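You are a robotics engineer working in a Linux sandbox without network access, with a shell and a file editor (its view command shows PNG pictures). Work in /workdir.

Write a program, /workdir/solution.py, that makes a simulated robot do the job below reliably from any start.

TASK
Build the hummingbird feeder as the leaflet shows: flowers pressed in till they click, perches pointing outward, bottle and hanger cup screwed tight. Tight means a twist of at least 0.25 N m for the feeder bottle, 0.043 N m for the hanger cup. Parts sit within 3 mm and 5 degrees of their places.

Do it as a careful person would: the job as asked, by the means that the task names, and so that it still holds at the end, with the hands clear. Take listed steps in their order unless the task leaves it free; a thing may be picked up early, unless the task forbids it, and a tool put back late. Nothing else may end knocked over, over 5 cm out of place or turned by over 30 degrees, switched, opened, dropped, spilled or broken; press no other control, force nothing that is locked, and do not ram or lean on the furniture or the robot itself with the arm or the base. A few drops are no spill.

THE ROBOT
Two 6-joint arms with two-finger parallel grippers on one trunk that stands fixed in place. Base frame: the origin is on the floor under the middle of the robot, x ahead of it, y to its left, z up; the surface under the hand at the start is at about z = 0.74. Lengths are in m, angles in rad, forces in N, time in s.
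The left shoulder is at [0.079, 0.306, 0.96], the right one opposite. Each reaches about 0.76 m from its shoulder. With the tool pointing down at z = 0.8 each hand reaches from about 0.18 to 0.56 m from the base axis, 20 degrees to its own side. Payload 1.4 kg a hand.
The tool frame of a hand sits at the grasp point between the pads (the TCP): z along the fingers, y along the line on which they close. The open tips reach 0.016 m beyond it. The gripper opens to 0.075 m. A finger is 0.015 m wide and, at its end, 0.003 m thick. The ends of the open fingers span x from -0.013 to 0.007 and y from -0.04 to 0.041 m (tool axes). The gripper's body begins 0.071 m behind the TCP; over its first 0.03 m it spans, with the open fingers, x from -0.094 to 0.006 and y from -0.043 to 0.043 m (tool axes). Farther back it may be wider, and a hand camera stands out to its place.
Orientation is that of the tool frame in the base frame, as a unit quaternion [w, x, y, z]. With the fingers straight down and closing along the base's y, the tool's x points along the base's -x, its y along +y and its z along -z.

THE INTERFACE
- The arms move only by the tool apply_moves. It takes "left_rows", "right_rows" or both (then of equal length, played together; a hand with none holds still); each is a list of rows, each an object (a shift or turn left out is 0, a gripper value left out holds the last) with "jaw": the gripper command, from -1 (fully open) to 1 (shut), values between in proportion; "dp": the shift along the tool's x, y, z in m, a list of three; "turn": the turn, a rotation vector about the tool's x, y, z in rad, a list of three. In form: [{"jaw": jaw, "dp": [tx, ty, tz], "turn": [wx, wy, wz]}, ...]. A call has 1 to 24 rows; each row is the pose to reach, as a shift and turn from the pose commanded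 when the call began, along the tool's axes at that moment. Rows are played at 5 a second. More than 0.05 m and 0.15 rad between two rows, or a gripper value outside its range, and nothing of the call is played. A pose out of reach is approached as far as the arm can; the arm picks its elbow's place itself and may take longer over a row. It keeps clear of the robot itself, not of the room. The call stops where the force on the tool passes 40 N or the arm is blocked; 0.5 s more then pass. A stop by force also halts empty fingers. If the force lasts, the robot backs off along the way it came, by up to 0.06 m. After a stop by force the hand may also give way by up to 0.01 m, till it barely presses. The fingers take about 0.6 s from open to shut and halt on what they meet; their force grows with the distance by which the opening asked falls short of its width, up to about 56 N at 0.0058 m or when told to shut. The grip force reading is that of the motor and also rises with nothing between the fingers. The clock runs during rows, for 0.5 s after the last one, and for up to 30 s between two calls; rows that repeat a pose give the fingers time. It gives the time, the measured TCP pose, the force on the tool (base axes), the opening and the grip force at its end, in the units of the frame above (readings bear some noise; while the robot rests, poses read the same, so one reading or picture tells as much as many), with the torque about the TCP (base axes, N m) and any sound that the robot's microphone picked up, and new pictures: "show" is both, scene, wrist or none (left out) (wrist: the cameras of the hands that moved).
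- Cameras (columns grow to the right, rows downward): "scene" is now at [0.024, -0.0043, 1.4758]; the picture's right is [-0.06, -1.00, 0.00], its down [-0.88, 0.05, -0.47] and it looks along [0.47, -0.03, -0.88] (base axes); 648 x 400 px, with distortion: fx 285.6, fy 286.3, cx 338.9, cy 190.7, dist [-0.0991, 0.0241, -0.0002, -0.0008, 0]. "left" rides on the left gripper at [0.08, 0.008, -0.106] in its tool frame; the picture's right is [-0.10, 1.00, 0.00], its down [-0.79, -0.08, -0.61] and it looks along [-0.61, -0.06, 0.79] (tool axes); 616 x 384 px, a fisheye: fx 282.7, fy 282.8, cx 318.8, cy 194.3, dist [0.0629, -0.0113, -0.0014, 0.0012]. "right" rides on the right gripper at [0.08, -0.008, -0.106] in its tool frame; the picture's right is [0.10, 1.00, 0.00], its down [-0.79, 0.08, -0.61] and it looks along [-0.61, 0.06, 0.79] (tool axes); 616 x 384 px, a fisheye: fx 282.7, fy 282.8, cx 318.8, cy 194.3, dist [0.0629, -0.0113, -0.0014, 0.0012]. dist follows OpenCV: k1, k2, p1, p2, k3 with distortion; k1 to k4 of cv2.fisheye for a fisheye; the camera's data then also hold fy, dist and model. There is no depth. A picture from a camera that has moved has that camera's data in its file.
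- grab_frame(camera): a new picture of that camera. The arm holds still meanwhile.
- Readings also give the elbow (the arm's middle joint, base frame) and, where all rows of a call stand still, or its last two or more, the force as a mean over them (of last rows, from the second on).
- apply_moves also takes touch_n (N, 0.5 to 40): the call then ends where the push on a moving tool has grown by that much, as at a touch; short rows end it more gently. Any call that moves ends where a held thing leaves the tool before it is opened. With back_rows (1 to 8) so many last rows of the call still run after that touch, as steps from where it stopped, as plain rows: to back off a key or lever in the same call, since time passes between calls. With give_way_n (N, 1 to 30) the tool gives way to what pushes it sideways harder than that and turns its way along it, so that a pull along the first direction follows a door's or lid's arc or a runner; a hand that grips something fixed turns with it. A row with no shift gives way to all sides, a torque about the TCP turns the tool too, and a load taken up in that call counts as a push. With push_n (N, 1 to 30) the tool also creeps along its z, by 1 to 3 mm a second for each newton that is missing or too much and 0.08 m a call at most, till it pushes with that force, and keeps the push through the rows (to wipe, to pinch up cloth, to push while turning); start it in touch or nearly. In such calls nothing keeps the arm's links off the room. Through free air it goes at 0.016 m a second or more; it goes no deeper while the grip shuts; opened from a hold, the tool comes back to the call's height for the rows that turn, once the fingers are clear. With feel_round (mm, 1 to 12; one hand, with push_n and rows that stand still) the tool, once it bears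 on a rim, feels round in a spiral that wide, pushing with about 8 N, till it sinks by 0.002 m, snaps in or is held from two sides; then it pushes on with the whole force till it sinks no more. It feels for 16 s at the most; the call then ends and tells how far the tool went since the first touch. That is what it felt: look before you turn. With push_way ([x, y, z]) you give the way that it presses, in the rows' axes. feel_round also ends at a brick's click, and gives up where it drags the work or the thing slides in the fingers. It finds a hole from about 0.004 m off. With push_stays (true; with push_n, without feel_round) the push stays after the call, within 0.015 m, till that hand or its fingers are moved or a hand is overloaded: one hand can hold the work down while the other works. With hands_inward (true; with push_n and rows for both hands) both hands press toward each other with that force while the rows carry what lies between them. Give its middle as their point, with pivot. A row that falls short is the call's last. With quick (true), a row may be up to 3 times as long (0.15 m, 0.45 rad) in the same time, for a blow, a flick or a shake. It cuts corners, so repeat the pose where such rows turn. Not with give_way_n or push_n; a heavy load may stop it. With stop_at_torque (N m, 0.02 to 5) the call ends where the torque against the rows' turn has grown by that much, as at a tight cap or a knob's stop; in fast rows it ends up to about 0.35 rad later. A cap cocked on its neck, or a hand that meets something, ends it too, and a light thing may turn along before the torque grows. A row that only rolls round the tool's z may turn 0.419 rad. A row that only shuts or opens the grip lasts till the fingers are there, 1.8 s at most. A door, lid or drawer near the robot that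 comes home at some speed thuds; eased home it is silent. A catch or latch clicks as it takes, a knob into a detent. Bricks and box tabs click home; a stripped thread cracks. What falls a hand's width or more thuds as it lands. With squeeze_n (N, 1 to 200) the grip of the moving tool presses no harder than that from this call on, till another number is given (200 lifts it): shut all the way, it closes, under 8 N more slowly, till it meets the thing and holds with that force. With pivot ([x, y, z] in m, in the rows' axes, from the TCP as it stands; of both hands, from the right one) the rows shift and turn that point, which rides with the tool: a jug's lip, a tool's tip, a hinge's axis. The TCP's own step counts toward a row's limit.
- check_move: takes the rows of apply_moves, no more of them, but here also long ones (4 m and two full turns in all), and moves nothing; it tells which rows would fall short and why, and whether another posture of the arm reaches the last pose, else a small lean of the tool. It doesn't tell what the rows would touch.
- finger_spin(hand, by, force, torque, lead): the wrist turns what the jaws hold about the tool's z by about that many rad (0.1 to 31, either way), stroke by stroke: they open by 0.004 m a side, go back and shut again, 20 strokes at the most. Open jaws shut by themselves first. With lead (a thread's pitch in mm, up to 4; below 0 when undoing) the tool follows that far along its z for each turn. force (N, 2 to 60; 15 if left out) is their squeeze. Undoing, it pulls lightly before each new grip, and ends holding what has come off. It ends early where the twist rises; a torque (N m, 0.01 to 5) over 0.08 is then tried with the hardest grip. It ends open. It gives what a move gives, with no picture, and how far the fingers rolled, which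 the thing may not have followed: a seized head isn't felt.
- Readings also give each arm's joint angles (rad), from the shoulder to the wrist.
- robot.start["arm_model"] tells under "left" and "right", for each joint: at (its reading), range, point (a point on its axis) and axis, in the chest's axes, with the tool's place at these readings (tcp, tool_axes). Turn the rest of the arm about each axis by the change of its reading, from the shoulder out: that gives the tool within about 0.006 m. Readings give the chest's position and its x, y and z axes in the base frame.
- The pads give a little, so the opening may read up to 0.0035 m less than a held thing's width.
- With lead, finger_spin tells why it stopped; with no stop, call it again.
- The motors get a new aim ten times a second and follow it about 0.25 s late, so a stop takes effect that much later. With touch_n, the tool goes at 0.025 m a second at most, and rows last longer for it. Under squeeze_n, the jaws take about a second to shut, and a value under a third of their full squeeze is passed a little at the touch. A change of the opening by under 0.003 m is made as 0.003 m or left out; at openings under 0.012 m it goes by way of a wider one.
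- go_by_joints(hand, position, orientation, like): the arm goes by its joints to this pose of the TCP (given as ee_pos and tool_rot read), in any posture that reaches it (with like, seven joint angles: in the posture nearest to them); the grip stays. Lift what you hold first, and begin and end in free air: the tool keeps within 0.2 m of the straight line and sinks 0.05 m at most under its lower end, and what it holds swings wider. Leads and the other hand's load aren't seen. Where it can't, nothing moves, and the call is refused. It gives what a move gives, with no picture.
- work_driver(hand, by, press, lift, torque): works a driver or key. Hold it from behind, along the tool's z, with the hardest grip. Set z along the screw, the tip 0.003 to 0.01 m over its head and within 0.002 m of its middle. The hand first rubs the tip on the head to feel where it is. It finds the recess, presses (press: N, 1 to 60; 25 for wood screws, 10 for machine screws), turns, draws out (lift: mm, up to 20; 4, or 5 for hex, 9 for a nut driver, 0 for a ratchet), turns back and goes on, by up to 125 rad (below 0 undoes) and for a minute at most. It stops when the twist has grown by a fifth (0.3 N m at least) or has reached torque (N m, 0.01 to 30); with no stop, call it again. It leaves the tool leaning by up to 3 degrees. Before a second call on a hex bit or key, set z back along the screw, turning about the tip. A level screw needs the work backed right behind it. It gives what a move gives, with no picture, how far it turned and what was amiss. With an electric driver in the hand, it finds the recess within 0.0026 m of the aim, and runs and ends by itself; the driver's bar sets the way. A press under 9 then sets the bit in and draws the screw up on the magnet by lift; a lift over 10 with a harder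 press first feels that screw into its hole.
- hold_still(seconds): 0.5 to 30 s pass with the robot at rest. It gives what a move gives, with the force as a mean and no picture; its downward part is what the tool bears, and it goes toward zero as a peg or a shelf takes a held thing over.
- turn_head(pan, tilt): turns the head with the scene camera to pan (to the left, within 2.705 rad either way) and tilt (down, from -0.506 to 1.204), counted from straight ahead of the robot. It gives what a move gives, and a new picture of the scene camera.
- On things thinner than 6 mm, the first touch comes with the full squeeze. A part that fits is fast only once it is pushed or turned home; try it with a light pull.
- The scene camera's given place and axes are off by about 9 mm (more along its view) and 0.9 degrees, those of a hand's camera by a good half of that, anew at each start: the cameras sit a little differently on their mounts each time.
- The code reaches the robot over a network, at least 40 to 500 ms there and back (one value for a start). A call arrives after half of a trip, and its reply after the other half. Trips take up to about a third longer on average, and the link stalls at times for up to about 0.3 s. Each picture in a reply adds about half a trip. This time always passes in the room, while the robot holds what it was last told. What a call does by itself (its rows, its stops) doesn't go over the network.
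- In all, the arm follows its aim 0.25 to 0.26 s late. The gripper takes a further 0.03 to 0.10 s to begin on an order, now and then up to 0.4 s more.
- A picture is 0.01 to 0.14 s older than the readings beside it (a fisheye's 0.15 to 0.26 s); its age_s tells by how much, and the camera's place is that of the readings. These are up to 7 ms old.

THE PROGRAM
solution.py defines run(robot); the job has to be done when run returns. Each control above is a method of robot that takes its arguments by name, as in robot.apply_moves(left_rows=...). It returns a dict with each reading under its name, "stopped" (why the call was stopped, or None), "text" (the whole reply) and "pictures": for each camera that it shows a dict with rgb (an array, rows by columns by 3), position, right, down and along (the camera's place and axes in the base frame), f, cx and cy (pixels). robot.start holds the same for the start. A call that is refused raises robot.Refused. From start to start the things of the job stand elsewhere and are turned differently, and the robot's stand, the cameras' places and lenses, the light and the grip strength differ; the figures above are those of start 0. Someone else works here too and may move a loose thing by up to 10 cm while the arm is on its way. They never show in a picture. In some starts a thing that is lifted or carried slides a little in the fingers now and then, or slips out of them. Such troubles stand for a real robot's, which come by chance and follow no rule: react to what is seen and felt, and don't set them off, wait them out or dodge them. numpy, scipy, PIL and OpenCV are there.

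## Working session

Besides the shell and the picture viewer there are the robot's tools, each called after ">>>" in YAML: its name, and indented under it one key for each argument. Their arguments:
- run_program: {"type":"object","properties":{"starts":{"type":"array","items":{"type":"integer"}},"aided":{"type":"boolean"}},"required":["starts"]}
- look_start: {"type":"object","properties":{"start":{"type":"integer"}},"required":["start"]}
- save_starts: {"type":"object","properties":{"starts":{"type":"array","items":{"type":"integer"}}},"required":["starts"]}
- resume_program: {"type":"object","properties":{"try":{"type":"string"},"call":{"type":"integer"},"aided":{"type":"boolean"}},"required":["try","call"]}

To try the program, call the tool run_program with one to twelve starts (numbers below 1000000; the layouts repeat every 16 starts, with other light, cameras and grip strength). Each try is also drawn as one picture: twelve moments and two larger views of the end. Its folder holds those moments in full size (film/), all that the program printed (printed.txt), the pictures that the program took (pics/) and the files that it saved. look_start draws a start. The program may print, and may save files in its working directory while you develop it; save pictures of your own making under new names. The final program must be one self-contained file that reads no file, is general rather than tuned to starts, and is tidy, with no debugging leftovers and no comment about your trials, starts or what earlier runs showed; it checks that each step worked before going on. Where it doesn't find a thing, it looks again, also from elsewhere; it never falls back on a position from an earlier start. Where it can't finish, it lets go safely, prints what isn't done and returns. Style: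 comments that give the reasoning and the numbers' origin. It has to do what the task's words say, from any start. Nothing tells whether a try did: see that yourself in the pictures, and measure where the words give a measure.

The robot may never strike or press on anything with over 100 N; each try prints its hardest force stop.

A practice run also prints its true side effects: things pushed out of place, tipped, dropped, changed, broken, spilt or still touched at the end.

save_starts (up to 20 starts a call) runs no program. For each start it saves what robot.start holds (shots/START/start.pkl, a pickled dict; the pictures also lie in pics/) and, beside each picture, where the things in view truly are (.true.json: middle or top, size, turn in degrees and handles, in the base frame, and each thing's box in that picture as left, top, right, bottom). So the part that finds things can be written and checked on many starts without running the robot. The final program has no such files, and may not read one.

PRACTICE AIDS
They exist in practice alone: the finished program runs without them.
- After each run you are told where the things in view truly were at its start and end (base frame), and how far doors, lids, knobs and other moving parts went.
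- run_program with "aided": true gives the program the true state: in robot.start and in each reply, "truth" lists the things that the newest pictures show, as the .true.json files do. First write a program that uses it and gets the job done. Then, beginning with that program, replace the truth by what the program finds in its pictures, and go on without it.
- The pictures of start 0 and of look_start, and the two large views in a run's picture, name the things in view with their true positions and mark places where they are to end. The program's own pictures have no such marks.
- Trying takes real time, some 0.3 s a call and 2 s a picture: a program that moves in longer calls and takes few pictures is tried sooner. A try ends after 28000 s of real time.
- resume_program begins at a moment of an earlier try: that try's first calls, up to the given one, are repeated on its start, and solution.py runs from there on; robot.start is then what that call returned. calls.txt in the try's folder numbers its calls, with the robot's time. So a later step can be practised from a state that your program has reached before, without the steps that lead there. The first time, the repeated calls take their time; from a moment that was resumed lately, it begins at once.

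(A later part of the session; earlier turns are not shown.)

View /workdir/tmp/a.png

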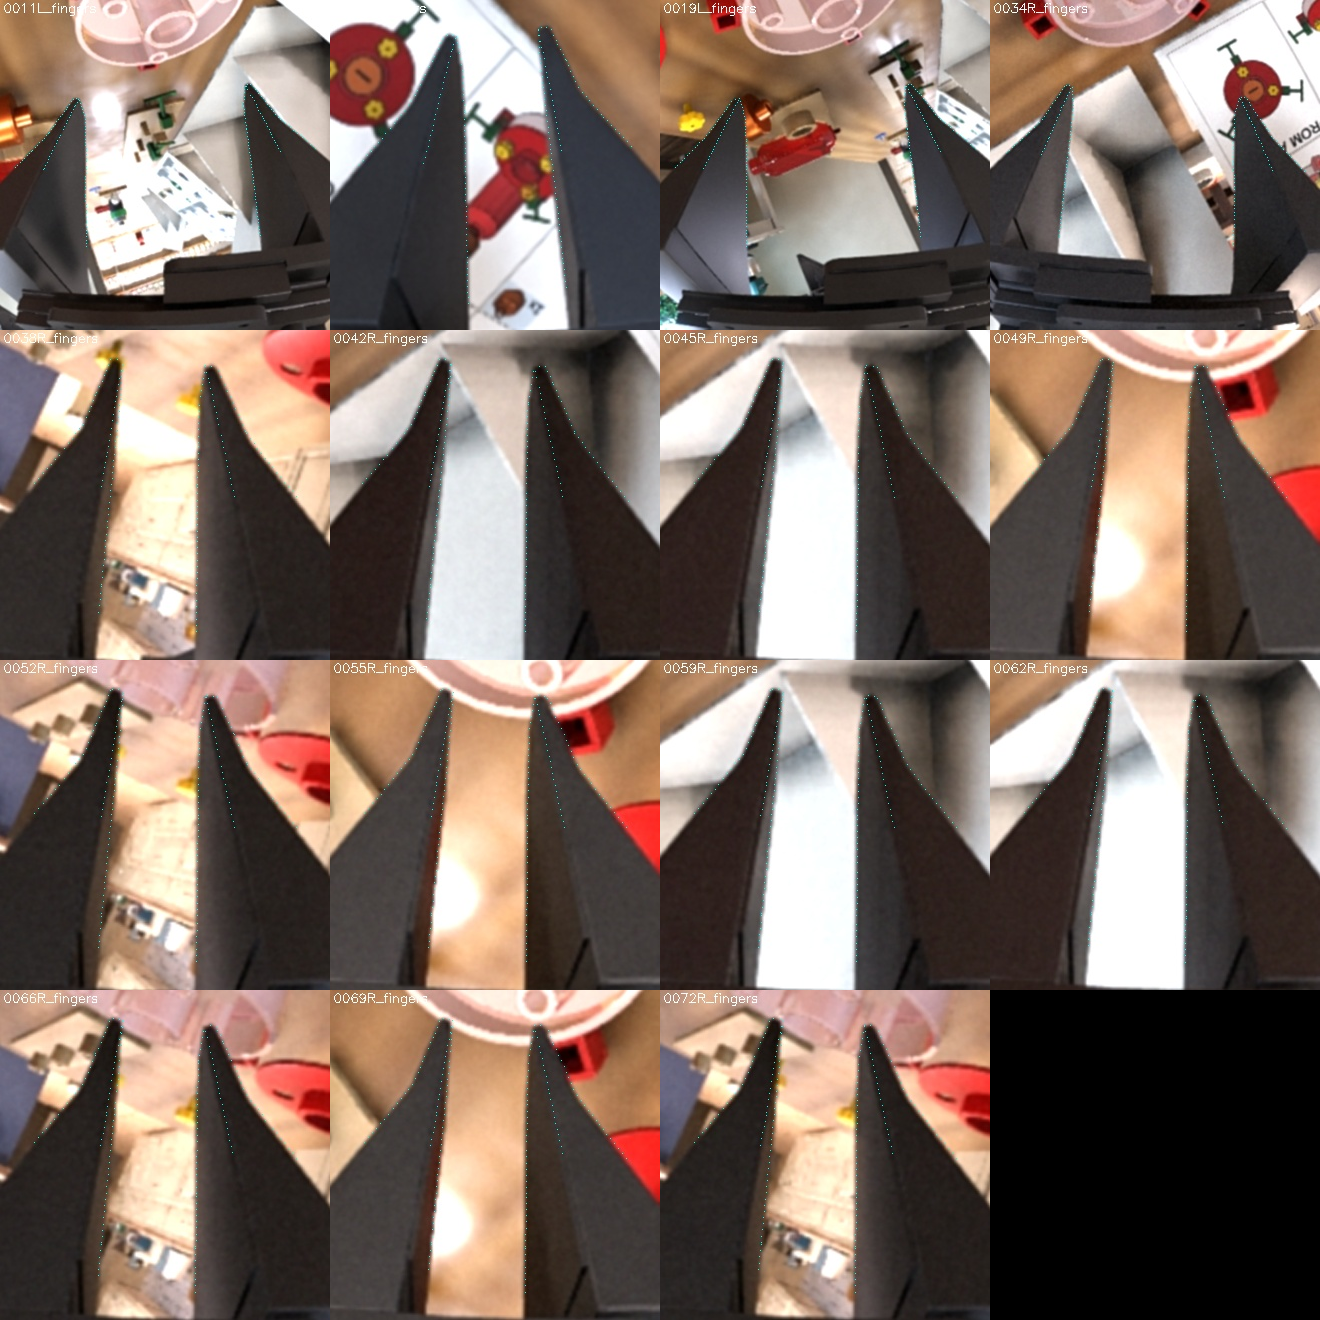

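```bash
cd /workdir/dev; wc -l src/*; cat src/00* src/10_frames.py src/20_shapes.py
```

```text
   119 src/10_frames.py
   211 src/20_shapes.py
   277 src/30_vision.py
    70 src/40_belief.py
   374 src/50_arm.py
   113 src/55_kinds.py
   212 src/60_scene.py
   143 src/70_motion.py
   149 src/75_finder.py
   155 src/80_plans.py
   231 src/85_handling.py
    66 src/87_sliding.py
    95 src/88_screwing.py
   221 src/90_job.py
  2436 total
"""Build the hummingbird feeder: cover, three flowers, three perches, bottle, hanger cup.

The arms' readings are off by millimetres and degrees, the fits are below a millimetre.  So every
part has a shape model whose outline is fitted to the hand cameras' pictures, and one Kalman filter
estimates the parts' poses together with the errors of the arms and cameras.  Grasps, hand-overs
and paths are searched in that estimate.  Lengths are in m, except that shapes are drawn in mm.
"""
from collections import namedtuple
from itertools import islice

import cv2
import numpy as np
from scipy import fft, ndimage
from scipy.spatial import Delaunay, cKDTree
from scipy.spatial.transform import Rotation

MM = 0.001
DEG = np.pi / 180
TABLE = 0.74
X, Y, Z = np.eye(3)


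class Failed(Exception):
    """A step did not work; the caller may try it another way."""


class Changed(Failed):
    """A thing has turned out to lie otherwise than was planned for."""


class Blocked(Failed):
    """There is no free way for an arm, so it has not moved."""


# ---------------------------------------------------------------- frames (4 x 4, or stacks of them)

def unit(v):
    return v / (np.linalg.norm(v, axis=-1, keepdims=True) + 1e-15)


def ramp(value, zero, one):
    return np.clip((value - zero) / (one - zero), 0, 1)


def frame(rotation=np.eye(3), place=(0, 0, 0)):
    rotation, place = np.asarray(rotation), np.asarray(place)
    out = np.zeros(np.broadcast_shapes(rotation.shape[:-2], place.shape[:-1]) + (4, 4))
    out[..., :3, :3], out[..., :3, 3], out[..., 3, 3] = rotation, place, 1
    return out


def shift(x=0.0, y=0.0, z=0.0):
    return frame(place=np.stack(np.broadcast_arrays(x, y, z), -1))


def turn(axis, angle):
    cross = np.cross(np.eye(3), axis)
    angle = np.asarray(angle, float)[..., None, None]
    return frame(np.eye(3) + np.sin(angle) * cross + (1 - np.cos(angle)) * (cross @ cross))


def inverse(pose):
    back = np.swapaxes(pose[..., :3, :3], -1, -2)
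    return frame(back, -(back @ pose[..., :3, 3:])[..., 0])


def apply(pose, points):
    return np.atleast_2d(points) @ np.swapaxes(pose[..., :3, :3], -1, -2) + pose[..., None, :3, 3]


def to_twist(pose):
    """The shift and the rotation vector of a pose, as six numbers."""
    return np.concatenate([pose[..., :3, 3], Rotation.from_matrix(pose[..., :3, :3]).as_rotvec()], -1)


def from_twist(twist):
    return frame(Rotation.from_rotvec(twist[..., 3:]).as_matrix(), twist[..., :3])


def adjoint(pose):
    """Turns a small motion given in the pose's own axes into one about the base frame's origin."""
    rotation = pose[:3, :3]
    return np.block([[rotation, np.cross(np.eye(3), pose[:3, 3]) @ rotation], [np.zeros((3, 3)), rotation]])


def angle_between(a, b):
    trace = (a[..., :3, :3] * b[..., :3, :3]).sum((-1, -2))
    return np.arccos(np.clip((trace - 1) / 2, -1, 1))


def heading(pose):
    return np.arctan2(pose[1, 0], pose[0, 0])


def facing(direction):
    """Frames whose z points along the given unit vectors."""
    direction = np.asarray(direction, float)
    return turn(Z, np.arctan2(direction[..., 1], direction[..., 0])) @ turn(Y, np.arccos(direction[..., 2]))


def circle(count, period=2 * np.pi):
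    return np.arange(count) * period / count


def combos(*stacks):
    """The product of one frame from each stack, for every choice."""
    out = np.eye(4)[None]
    for stack in stacks:
        out = (out[:, None] @ np.reshape(stack, (1, -1, 4, 4))).reshape(-1, 4, 4)
    return out


def all_turns(directions, rolls, period=2 * np.pi):
    """Evenly spread orientations: z along a Fibonacci spiral, with several rolls about it."""
    k = np.arange(directions)
    return combos(turn(Z, k * np.pi * (3 - 5 ** 0.5)) @ turn(Y, np.arccos(1 - 2 * k / (directions - 1))),
                  turn(Z, circle(rolls, period)))


# ---------------------------------------------------------------- shapes

NOTHING, RED, YELLOW, GREEN, COPPER, CLEAR, BOARD, DARK, TINTED = range(9)


def ring(radius, count, centre=(0, 0), phase=0.0):
    """A polygon that stands for a circle: its corners lie as far outside as its sides lie inside."""
    angle = circle(count) + phase
    return np.add(centre, radius * (1 + (np.pi / count) ** 2 / 3) * np.c_[np.cos(angle), np.sin(angle)])


def polygon(half_width, count):
    angle = circle(count) + np.pi / count
    return half_width / np.cos(np.pi / count) * np.c_[np.cos(angle), np.sin(angle)]


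def oblong(x0, x1, y0, y1):
    return np.array([[x1, y1], [x0, y1], [x0, y0], [x1, y0]], float)


def lifted(loop, z):
    return np.c_[loop, np.full(len(loop), z)]


def loft(sections, hollow=False):
    """A solid through (outline, height) sections, going up its outside and down its inside."""
    loops = [lifted(*section) for section in sections]
    n, m = len(loops[0]), len(loops)
    i, j = np.arange(n), (np.arange(n) + 1) % n
    faces = []
    for k in range(m if hollow else m - 1):
        a, b = k * n, (k + 1) % m * n
        faces += [np.c_[a + i, a + j, b + j], np.c_[a + i, b + j, b + i]]
    if not hollow:
        loops += [loops[0].mean(0), loops[-1].mean(0)]
        top = (m - 1) * n
        faces += [np.c_[np.full(n, m * n), j, i], np.c_[np.full(n, m * n + 1), top + i, top + j]]
    return np.vstack(loops), np.vstack(faces)


def lathe(profile, count, centre=(0, 0), hollow=False):
    return loft([(ring(radius, count, centre), z) for radius, z in profile], hollow)


def tube(outer, inner, z0, z1, count, centre=(0, 0)):
    return lathe([(outer, z0), (outer, z1), (inner, z1), (inner, z0)], count, centre, True)


def square_tube(outer, inner, z0, z1, centre=(0, 0)):
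    return loft([(polygon(h, 4) + centre, z) for h, z in ((outer, z0), (outer, z1), (inner, z1), (inner, z0))], True)


def prism(outline, z0, z1):
    return loft([(outline, z0), (outline, z1)])


def placed(solid, pose):
    return apply(pose, solid[0]), solid[1]


def rod(a, b, radius):
    way = np.subtract(b, a)
    return placed(prism(ring(radius, 10), 0, np.linalg.norm(way)), shift(*a) @ facing(unit(way)))


def plate(outline, holes, z0, z1):
    loops = [outline] + holes
    points = np.vstack(loops)
    owner = np.repeat(np.arange(len(loops)), [len(loop) for loop in loops])
    flat = Delaunay(points).simplices
    flat = flat[~((owner[flat] == owner[flat[:, :1]]).all(1) & (owner[flat[:, 0]] > 0))]
    n = len(points)
    faces = [flat[:, ::-1], flat + n]
    for k in range(len(loops)):
        i = np.flatnonzero(owner == k)
        j = np.roll(i, 1 if k else -1)
        faces += [np.c_[i, j, j + n], np.c_[i, j + n, i + n]]
    return np.vstack([lifted(points, z0), lifted(points, z1)]), np.vstack(faces)


class Shape:
    """A triangle mesh from (solid in mm, colour) pairs, with its edges and points on its skin."""

    def __init__(self, solids):
        starts = np.cumsum([0] + [len(vertices) for (vertices, _), _ in solids])
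        self.vertices = np.vstack([vertices for (vertices, _), _ in solids]) * MM
        self.faces = np.vstack([faces + start for ((_, faces), _), start in zip(solids, starts)])
        self.colours = np.concatenate([np.full(len(faces), colour) for (_, faces), colour in solids])
        self.glossy = self.colours == TINTED
        self.colours[self.glossy] = RED
        a, b, c = np.moveaxis(self.vertices[self.faces], 1, 0)
        self.normals = unit(np.cross(b - a, c - a))
        pairs = np.sort(np.vstack([self.faces[:, [k, k - 1]] for k in range(3)]), 1)
        order = np.lexsort(pairs.T)
        sides = (order % len(self.faces)).reshape(-1, 2)
        bend = (self.normals[sides[:, 0]] * self.normals[sides[:, 1]]).sum(1)
        bent = bend < 0.99999
        self.edges, self.sides, self.sharp = pairs[order][::2][bent], sides[bent], bend[bent] < 0.5
        self.centre = (self.vertices.min(0) + self.vertices.max(0)) / 2
        self.radius = np.linalg.norm(self.vertices - self.centre, axis=1).max()
        self._skins, self._tree = {}, None

    def skin(self, spacing):
        """Points on the surface, one for each cube of that size, and their colours."""
        if spacing not in self._skins:
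            corners = self.vertices[self.faces]
            area = np.linalg.norm(np.cross(corners[:, 1] - corners[:, 0], corners[:, 2] - corners[:, 0]), axis=1)
            face = np.repeat(np.arange(len(area)), np.ceil(2.5 * area / spacing ** 2).astype(int))
            shares = np.random.default_rng(0).dirichlet([1, 1, 1], len(face))
            points = (corners[face] * shares[..., None]).sum(1)
            keep = np.unique(np.round(points / spacing) @ [1, 1e3, 1e6], return_index=True)[1]
            self._skins[spacing] = points[keep], self.colours[face[keep]]
        return self._skins[spacing]

    def distance(self, points, limit):
        if self._tree is None:
            self._tree = cKDTree(self.skin(1.2 * MM)[0])
        return np.minimum(self._tree.query(points, distance_upper_bound=limit, eps=0.05)[0], limit)


# The sizes below come from fitting these shapes to close pictures of the parts.  A part's z runs
# up its axis as mounted, from the end that goes in first.
THIRDS = circle(3)
TUBE_CIRCLE, SOCKET_CIRCLE = 40, 65


def on_thirds(radius):
    return radius * np.c_[np.cos(THIRDS), np.sin(THIRDS)]


def basin_shape(outer=56.6, inner=53.1, foot=3, rim=26, floor=4.7, neck_outer=17.2, neck_inner=13.6, neck_top=38.6,
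                tube_outer=7.2, tube_inner=4.3, tube_top=32.2, socket_outer=8.3, socket_inner=5.3,
                socket_foot=0.9, socket_top=22.2):
    socket = square_tube(socket_outer, socket_inner, socket_foot, socket_top, (SOCKET_CIRCLE, 0))
    return Shape([(lathe([(outer, foot), (outer, rim), (inner, rim), (inner, floor)], 48), CLEAR),
                  (tube(neck_outer, neck_inner, floor, neck_top, 24), CLEAR)]
                 + [(tube(tube_outer, tube_inner, floor, tube_top, 14, c), CLEAR) for c in on_thirds(TUBE_CIRCLE)]
                 + [(placed(socket, turn(Z, a)), RED) for a in THIRDS])


def cover_shape(outer=57, thick=3, hole=8.1, collar_outer=23.3, collar_inner=18.3, top=17.6):
    holes = [ring(collar_inner + 1, 24)] + [ring(hole, 16, c) for c in on_thirds(TUBE_CIRCLE)]
    return Shape([(plate(ring(outer, 48), holes, 0, thick), RED),
                  (tube(collar_outer, collar_inner, 0.01, top, 32), RED)])


def flower_shape(stem=3.7, tip=2.3, under=15.7, top=23.5, petal=4.95, petal_circle=7.5):
    angle = circle(36)
    aside = (angle + np.pi / 6) % (np.pi / 3) - np.pi / 6
    reach = petal_circle * np.cos(aside) + np.sqrt(petal ** 2 - (petal_circle * np.sin(aside)) ** 2)
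    head = reach[:, None] * np.c_[np.cos(angle), np.sin(angle)]
    return Shape([(lathe([(tip, 0), (stem, 1.5), (stem, under + 1)], 12), YELLOW), (prism(head, under, top), YELLOW)])


def perch_shape(peg=5.05, tip=3.5, taper=2.8, under=18.8, block=6.55, top=34.2, arm_z=25, arm=33.5, bar=21.1, wire=2.5):
    return Shape([(loft([(polygon(tip, 4), 0), (polygon(peg, 4), taper), (polygon(peg, 4), under + 1)]), GREEN),
                  (prism(polygon(block, 4), under, top), GREEN),
                  (rod((0, 0, arm_z), (arm, 0, arm_z), wire), GREEN),
                  (rod((arm, -bar, arm_z), (arm, bar, arm_z), wire), GREEN)])


def bottle_shape(neck=12.6, neck_top=19.3, shoulder=22.5, belly=27.7, belly0=29, belly1=117.5, crown=18.5,
                 crown_top=132, cap=12.3, cap_top=136, stud=3.6, top=147):
    wall = [(neck, 0), (neck, neck_top), (shoulder, neck_top + 0.1), *((belly, z) for z in np.linspace(belly0, belly1, 5)), (crown, crown_top)]
    return Shape([(lathe(wall, 64), TINTED), (lathe([(cap, crown_top + 0.01), (cap, cap_top), (stud, cap_top), (stud, top)], 20), RED)])


def cup_shape(boss=9.4, bore=5.2, under=12.9, outer=22.6, inner=20.3, rim=32.8, eye=8.6, eye_z=47, wire=1.6):
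    wall = [(bore, 9), (bore, 0), (boss, 0), (boss, under), (outer, under), (outer, rim), (inner, rim), (inner, under + 2)]
    hoop = lathe([(eye + wire * np.cos(a), wire * np.sin(a)) for a in circle(6)], 14, hollow=True)
    return Shape([(lathe(wall, 24), COPPER), (rod((0, 0, under), (0, 0, eye_z - eye), wire), COPPER),
                  (placed(hoop, shift(z=eye_z) @ turn(X, np.pi / 2)), COPPER)])


def board_shape(length, width, fittings):
    slab = prism(oblong(-length / 2, length / 2, -width / 2, width / 2), 0, 8)
    return Shape([(solid, BOARD) for solid in [slab] + fittings])


def rack_shape(ring_x=-46, outer=22.2, inner=14.4, top=29.6, pin_x=48, pin=2.5, pin_top=21):
    return board_shape(190, 90, [tube(outer, inner, 7, top, 20, (ring_x, 0)),
                                 prism(ring(pin, 8, (pin_x, 0)), 7, pin_top)])


def flower_board_shape(pitch=77, outer=9.2, inner=4.6, top=23):
    return board_shape(220, 60, [tube(outer, inner, 7, top, 12, (x, 0)) for x in (-pitch, 0, pitch)])


def perch_board_shape(pitch=76.6, socket_y=18.2, outer=10, inner=5.9, socket_top=23.8, post_y=-16.3, post_x=6, post=3.9, top=28.6):
    places = (-pitch, 0, pitch)
    return board_shape(230, 80, [square_tube(outer, inner, 7, socket_top, (x, socket_y)) for x in places]
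                       + [prism(oblong(x - post_x, x + post_x, post_y - post, post_y + post), 7, top) for x in places])


# A finger in the tool frame: z, its slanted edge's x (the straight edge is at FINGER_EDGE), and how
# far its inner and outer faces lie from the pad's plane.
FINGER = np.array([[-56, -96.3, 3.8, 26], [-42, -62.2, 3.1, 20.5], [-30, -45.7, 2.5, 15.4], [-20, -37.2, 1.9, 11],
                   [-10, -28.3, 1.4, 7.1], [0, -20, 0.9, 5.5], [8, -11.8, 0.4, 4], [14.8, -3.8, 0, 3]])
FINGER_EDGE = 7.6
FULL_OPENING = 0.075


def fingers_shape(opening):
    half = opening / MM / 2
    shape = Shape([(loft([(oblong(x, FINGER_EDGE, *sorted([side * (half + inner), side * (half + outer)])), z)
                          for z, x, inner, outer in FINGER]), DARK) for side in (-1, 1)])
    # The rear half is seen against the equally dark gripper, so it has no outline.
    shape.colours[shape.vertices[shape.faces, 2].min(1) < -31 * MM] = NOTHING
    return shape

cat: 'src/00*': No such file or directory
```

```bash
cd /workdir/dev; cat src/30_vision.py src/40_belief.py
```

```text
# ---------------------------------------------------------------- pictures

WOOD = np.array([0.31, 0.43])  # the table's log(R/G) and log(G/B); a camera's cast is counted from it
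GRAZING = 0.39  # seen more flatly than this (a sine), the bottle's tinted wall mirrors the room and is not red


def chroma(image):
    logs = np.log(np.maximum(image, 0) + 4)  # the 4 keeps the grain of dark pixels from looking coloured
    return logs[..., 0] - logs[..., 1], logs[..., 1] - logs[..., 2]


def colour_cast(rgb):
    a, b = chroma(rgb.astype(np.float32))
    wood = (a > 0.2) & (a < 0.5) & (b > 0.3) & (b < 0.65)
    if wood.sum() < 2000:
        return np.zeros(2)
    return np.array([np.median(a[wood]), np.median(b[wood])]) - WOOD


def likeness(colour, image, cast):
    """How far (0 to 1) each pixel has that colour.  Ratios of channels, so shade does not matter.

    Typical (a, b): red (1.4, 0.1), yellow (0.2, 1.5), green (-0.5, 0.5), copper (0.7, 0.85), the clear
    basin (0.18, 0.05), boards (0.2, 0.33).  The ramps run between these and the table's.
    """
    a, b = chroma(image)
    a, b = a - cast[0], b - cast[1]
    if colour == RED:
        return ramp(a - b, 0.25, 0.7)
    if colour == YELLOW:
        return ramp(b - a, 0.35, 0.9) * ramp(a, -0.2, -0.05)
    if colour == GREEN:
        return ramp(a, 0.1, -0.3) * ramp(b, 0.08, 0.22)
    if colour == COPPER:
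        return ramp(a + b, 0.85, 1.35) * ramp(abs(a - b), 0.75, 0.45)
    if colour == CLEAR:
        return ramp(b, 0.36, 0.16) * ramp(a, 0.02, 0.1) * ramp(a - b, 0.7, 0.35)
    if colour == BOARD:
        # Light thrown back by red things shifts a by more than a board does, so only steps in this tell.
        wooden = ramp(a, 0.02, 0.1) * ramp(a, 0.7, 0.55) * ramp(b, 0.12, 0.22) * ramp(b, 0.9, 0.7)
        return wooden * np.clip((WOOD[0] - a) / 0.13, -1.5, 1.5)
    return ramp(image.max(-1), 140, 70) * ramp(np.maximum(a, b), 0.3, 0.1)


def cast_rays(triangles, rays):
    """For unit rays from the origin: distance to the nearest front-facing triangle, and its index."""
    a, b, c = np.moveaxis(triangles, 1, 0)
    single = rays.astype(np.float32)
    inside = True
    for u, v in ((a, b), (b, c), (c, a)):
        inside = inside & (single @ np.cross(u, v).T.astype(np.float32) <= 0)
    ray, face = np.nonzero(inside)
    normal = np.cross(b - a, c - a)[face]
    depth = (normal * a[face]).sum(1) / ((normal * rays[ray]).sum(1) - 1e-20)
    order = np.argsort(-depth)
    order = order[depth[order] > 0]
    distance, index = np.full(len(rays), 9.0), np.full(len(rays), -1)
    distance[ray[order]], index[ray[order]] = depth[order], face[order]
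    return distance, index


class View:
    """One picture, with its lens and the pose that its camera is believed to have had."""

    def __init__(self, picture, camera, cast):
        self.image = cv2.GaussianBlur(picture["rgb"].astype(np.float32), (0, 0), 0.6)
        self.camera, self.cast, self.pose = camera, cast, camera.pose()
        self.focal = np.array([picture["f"], picture["fy"]])
        self.middle = np.array([picture["cx"], picture["cy"]])
        self.dist, self.fisheye = np.asarray(picture["dist"], float), picture["model"] == "fisheye"

    def project(self, points):
        """Pixels of points given in the camera's frame, by OpenCV's two lens models."""
        x, y, z = np.moveaxis(points, -1, 0)
        k = self.dist
        if self.fisheye:
            r = np.hypot(x, y) + 1e-12
            angle = np.arctan2(r, z)
            gain = angle * np.polyval([k[3], k[2], k[1], k[0], 1], angle ** 2) / r
            return np.stack([x * gain, y * gain], -1) * self.focal + self.middle
        x, y = x / z, y / z
        r2 = x * x + y * y
        gain = np.polyval([k[4], k[1], k[0], 1], r2)
        return np.stack([x * gain + 2 * k[2] * x * y + k[3] * (r2 + 2 * x * x),
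                         y * gain + k[2] * (r2 + 2 * y * y) + 2 * k[3] * x * y], -1) * self.focal + self.middle

    def shows(self, points):
        """Whether points in the camera's frame are in the picture; a fisheye is black beyond 1 rad."""
        pixels = self.project(points)
        return ((unit(points)[..., 2] > 0.54) & (pixels > 4).all(-1)
                & (pixels < np.array(self.image.shape[1::-1]) - 5).all(-1))

    def sample(self, pixels):
        pixels = pixels.astype(np.float32)
        return cv2.remap(self.image, pixels[..., 0], pixels[..., 1], cv2.INTER_CUBIC)

    def from_above(self, xs, ys, z):
        """The picture as it falls on a level plane (rows along x), black where it does not reach."""
        grid = np.stack(np.broadcast_arrays(xs[:, None], ys[None], z), -1)
        points = apply(inverse(self.pose), grid)
        return self.sample(self.project(points)) * self.shows(points)[..., None]

    def onto_plane(self, points, z):
        """Where the camera sees these points against a level plane (x and y)."""
        eye = self.pose[:3, 3]
        return eye[:2] + (points[..., :2] - eye[:2]) * (z - eye[2]) / np.minimum(points[..., 2:] - eye[2], -0.01)

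    def outline(self, shape, pose, bodies):
        """Visible points, 3 px apart, on a shape's silhouette and creases.  bodies: all that may hide them.

        Gives the points in the camera's frame, the way across the edge from its nearer to its farther side,
        and the colours on these two sides.
        """
        to_camera = inverse(self.pose)

        def seen(body, body_pose):
            local = to_camera @ body_pose
            vertices = apply(local, body.vertices)
            square = -((body.normals @ local[:3, :3].T) * unit(vertices[body.faces].mean(1))).sum(1)
            return vertices, square > GRAZING * body.glossy

        def cone(body, body_pose):
            centre = apply(to_camera @ body_pose, body.centre)[0]
            ratio = body.radius / np.linalg.norm(centre)
            return unit(centre), np.arcsin(ratio) if ratio < 1 else np.pi

        vertices, front = seen(shape, pose)
        sides = front[shape.sides]
        edge = np.flatnonzero((sides[:, 0] != sides[:, 1]) | (shape.sharp & sides.all(1)))
        a, b = vertices[shape.edges[edge, 0]], vertices[shape.edges[edge, 1]]
        length = np.linalg.norm(unit(a) - unit(b), axis=1) * self.focal[0] + 1e-9
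        ends = np.cumsum(length)
        step = np.clip(ends[-1] / 150, 1.5, 3.0)
        along = np.arange(step / 2, ends[-1], step)
        k = np.searchsorted(ends, along)
        points = b[k] + (a[k] - b[k]) * ((ends[k] - along) / length[k])[:, None]
        inside = self.shows(points)
        # Where it is seen nearly end on, it is too uncertain where a tinted wall begins to mirror.
        inside &= ~shape.glossy[shape.sides[edge[k], 0]] | (abs((unit(b[k] - a[k]) * unit(points)).sum(1)) < 0.8)
        points, k = points[inside], k[inside]
        across = unit(np.cross(b[k] - a[k], points))

        axis, spread = cone(shape, pose)
        triangles, colours = [], []
        for body, body_pose in bodies:
            other_axis, other_spread = cone(body, body_pose)
            if np.arccos(np.clip(axis @ other_axis, -1, 1)) < spread + other_spread:
                vertices, front = seen(body, body_pose)
                triangles.append(vertices[body.faces[front]])
                colours.append(body.colours[front])
        triangles, colours = np.vstack(triangles), np.concatenate(colours + [[NOTHING]])
        (d0, f0), (d1, f1) = (cast_rays(triangles, unit(unit(points) + side * 0.7 / self.focal[0] * across))
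                              for side in (-1, 1))
        flip = d1 < d0
        near, far = colours[np.where(flip, f1, f0)], colours[np.where(flip, f0, f1)]
        # Just inside a rounded silhouette the surface is already several mm nearer than the edge.
        depth = np.linalg.norm(points, axis=1)
        keep = ((np.maximum(d0, d1) > depth - 2 * MM) & (np.minimum(d0, d1) > depth - 12 * MM)
                & np.isin(near, shape.colours) & (near != NOTHING)
                & ((abs(d0 - d1) > 2 * MM) | shape.sharp[edge[k]] | (near != far)))
        return points[keep], np.where(flip[:, None], -across, across)[keep], near[keep], far[keep]

    def find_edges(self, pixels, normals, near, far, reach):
        """How far along its normal each edge point's match lies in the picture, and a weight for it.

        A match is a peak of the colour gradient where the shape's colour ends; shadows do not pass that.
        """
        offsets = np.arange(-reach - 2, reach + 2.01, 0.5)
        strip = self.sample(pixels[:, None] + normals[:, None] * offsets[:, None])
        slope = np.linalg.norm(strip[:, 2:] - strip[:, :-2], axis=2)
        before, here, after = slope[:, 2:-4], slope[:, 3:-3], slope[:, 4:-2]
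        offsets = offsets[4:-4]
        own = np.zeros(strip.shape[:2])
        for colour in np.unique(near):
            own[near == colour] = likeness(colour, strip[near == colour], self.cast)
        inner, outer = own[:, :-8], own[:, 8:]
        gate = ramp(np.where((near == far)[:, None], np.maximum(inner, outer), inner - outer), 0, 0.5)
        gate = gate * ramp(here, 2, 7) * (here >= before) * (here > after)
        best = (gate * np.minimum(here, 40) ** 0.5 * np.exp(-(offsets / reach) ** 2)).argmax(1)
        pick = np.arange(len(best)), best
        bend = np.minimum(before[pick] - 2 * here[pick] + after[pick], -1e-6)
        return offsets[best] + np.clip(0.25 * (before[pick] - after[pick]) / bend, -0.3, 0.3), gate[pick]

    def measure(self, shape, pose, bodies, reach):
        """Normal equations (6 x 6, 6) for the motion that lays the shape on its edges in the picture,
        and the counts of outline points (found, expected)."""
        points, across, near, far = self.outline(shape, pose, bodies)
        crease = near == far
        if crease.all():
            return np.zeros((6, 6)), np.zeros(6), np.zeros(2)
        pixels = self.project(points)
        slopes = np.stack([self.project(points + 1e-6 * axis) - pixels for axis in np.eye(3)], -1) / 1e-6
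        tangent = unit((slopes @ np.cross(across, points)[..., None])[..., 0])
        normals = np.c_[tangent[:, 1], -tangent[:, 0]]
        pull = (normals[:, None] @ slopes)[:, 0]
        outward = np.sign((pull * across).sum(1))[:, None]
        offset, weight = self.find_edges(pixels, normals * outward, near, far, reach)
        # Creases are faint and close together, so they only count once the silhouette is in place.
        share = np.where(crease, 0.4 * (reach <= 3), 1.0)
        count = np.array([(share * (weight > 0.3) * ramp(abs(offset), 1.6, 0.6)).sum(), share.sum()])
        weight = weight * share / (1 + (offset / (0.4 * reach)) ** 2) ** 2
        # Neighbours share their errors (blur, glints, the shape's own): only so many count as independent.
        weight *= min(1.0, (15 if shape.glossy.any() else 40) / share.sum()) / (0.2 * reach) ** 2
        pull = pull * outward @ self.pose[:3, :3].T
        rows = np.c_[pull, np.cross(apply(self.pose, points), pull)]
        return rows.T @ (rows * weight[:, None]), rows.T @ (weight * offset), count


def match_poses(views, points, colours, turns, around, reach, heights, count, hide):
    """Poses of a body on the table that best explain the colour patches near a place, best first.

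    Each turn's silhouette is drawn on a level plane and slid over the picture of that plane, by FFT.
    hide: points of other known things, whose patches are blanked.
    """
    centre = (points.min(0) + points.max(0)) / 2
    radius = np.linalg.norm(points - centre, axis=1).max()
    cell = match_cell(radius)
    size = fft.next_fast_len(int(2 * (1.15 * radius + reach) / cell) + 4, True)
    steps = (np.arange(size) - size // 2) * cell
    plane = TABLE + min(radius / 2, 0.02)
    # A band-pass makes the score rest on outlines, so that it bears gaps and touching neighbours.
    wave = np.hypot(*np.meshgrid(fft.fftfreq(size), fft.rfftfreq(size), indexing="ij")) * 2 * np.pi
    band = (np.exp(-(0.5 * wave) ** 2) * (1 - 0.9 * np.exp(-(3 * wave) ** 2))).astype(np.float32)
    patches = []
    for view in views:
        patch = view.from_above(around[0] + steps, around[1] + steps, plane)
        free = 1 - stamp(view.onto_plane(hide, plane), around[0] + steps, around[1] + steps)
        patches.append({c: fft.rfft2((likeness(c, patch, view.cast) * free).astype(np.float32))
                        for c in np.unique(colours)})
    found = []
    slide = fft.fftfreq(size) * size * cell
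    too_far = np.hypot(slide[:, None], slide) > reach
    for some in np.array_split(turns, len(turns) * max(len(points), size * size) // 400000 + 1):
        cloud = apply(some, points - centre)
        middle = np.c_[np.tile(around[:2], (len(some), 1)), TABLE - cloud[..., 2].min(1)]
        cloud += middle[:, None]
        total = np.zeros((len(heights), len(some), size, size), np.float32)
        for view, patch in zip(views, patches):
            order = np.argsort(cloud[..., 2], axis=1) if len(patch) > 1 else np.arange(len(points))[None]
            cells = np.round((view.onto_plane(cloud, plane) - around[:2]) / cell).astype(int) + size // 2
            cells = np.take_along_axis(np.clip(cells, 0, size - 1), order[..., None], 1)
            drawn = np.zeros((len(some), size, size), np.uint8)
            drawn[np.arange(len(some))[:, None], cells[..., 0], cells[..., 1]] = colours[order]
            spectra = {c: fft.rfft2((drawn == c).astype(np.float32)) for c in patch}
            score = fft.irfft2(sum(spectra[c].conj() * band * patch[c] for c in patch), (size, size))
            score /= np.sqrt(sum(abs(s) ** 2 * band for s in spectra.values()).sum((1, 2)))[:, None, None]
            spot = np.r_[around[:2], plane]
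            for k, height in enumerate(heights):
                parallax = (view.onto_plane(spot + height * Z, plane) - spot[:2]) / cell
                total[k] += np.roll(score, -np.round(parallax).astype(int), (1, 2))
        total[:, :, too_far] = -np.inf
        flat = np.moveaxis(total, 0, 1).reshape(len(some), -1)
        k, i, j = np.unravel_index(flat.argmax(1), (len(heights), size, size))
        poses = frame(place=middle + np.c_[slide[i], slide[j], np.take(heights, k)]) @ some @ shift(*-centre)
        found += zip(flat.max(1), poses)
    best = []
    for _, pose in sorted(found, key=lambda entry: -entry[0]):
        if all(angle_between(pose, other) > 0.4 for other in best):
            best.append(pose)
        if len(best) == count:
            break
    return best


def match_cell(radius):
    return float(np.clip(round(radius / 14, 4), 1.5 * MM, 4 * MM))


def stamp(points, xs, ys):
    """A map over xs, ys that is 1 in and next to the cells that hold the points."""
    cells = np.round((points - [xs[0], ys[0]]) / (xs[1] - xs[0])).astype(int)
    cells = cells[(cells >= 0).all(1) & (cells < [len(xs), len(ys)]).all(1)]
    out = np.zeros((len(xs), len(ys)), np.uint8)
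    out[cells[:, 0], cells[:, 1]] = 1
    return cv2.dilate(out, np.ones((3, 3), np.uint8))


# ---------------------------------------------------------------- the estimate

class Belief:
    """The joint covariance of all estimated quantities."""

    def __init__(self):
        self.nodes, self.covariance = [], np.zeros((0, 0))

    def add(self, node, size):
        start = len(self.covariance)
        self.covariance = np.pad(self.covariance, (0, size))
        self.nodes.append(node)
        return slice(start, start + size)

    def step(self, normal, gradient):
        """One Gauss-Newton step of the iterated Kalman update; gives the covariance that it would leave."""
        drift = np.concatenate([node.drift() for node in self.nodes])
        after = np.linalg.solve(np.eye(len(drift)) + self.covariance @ normal, self.covariance)
        change = after @ (gradient + normal @ drift) - drift
        for node in self.nodes:
            node.step(change[node.slot])
        return (after + after.T) / 2

    def accept(self, covariance):
        self.covariance = covariance
        for node in self.nodes:
            node.prior = node.value


def spread(lengths, angles):
    return np.r_[np.broadcast_to(lengths, 3), np.broadcast_to(angles, 3)]


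class Node:
    """A frame whose pose in its parent frame is estimated."""

    def __init__(self, belief, parent, value, deviation):
        self.belief, self.slot = belief, belief.add(self, len(deviation))
        self.reset(parent, value, deviation)

    def reset(self, parent, value, deviation):
        self.parent, self.value, self.prior = parent, value, value
        self.belief.covariance[self.slot] = self.belief.covariance[:, self.slot] = 0
        self.loosen(deviation)

    def blur(self, deviation):
        return np.diag(np.square(deviation))

    def loosen(self, deviation):
        self.belief.covariance[self.slot, self.slot] += self.blur(deviation)

    def pose(self):
        return self.value if self.parent is None else self.parent.pose() @ self.value

    def motions(self):
        return adjoint(self.pose())

    def jacobian(self):
        """How the frame moves (about the base frame's origin) with each estimated quantity."""
        out = np.zeros((6, len(self.belief.covariance))) if self.parent is None else self.parent.jacobian()
        out[:, self.slot] += self.motions()
        return out

    def drift(self):
        return to_twist(inverse(self.prior) @ self.value)

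    def step(self, change):
        self.value = self.value @ from_twist(change)
```

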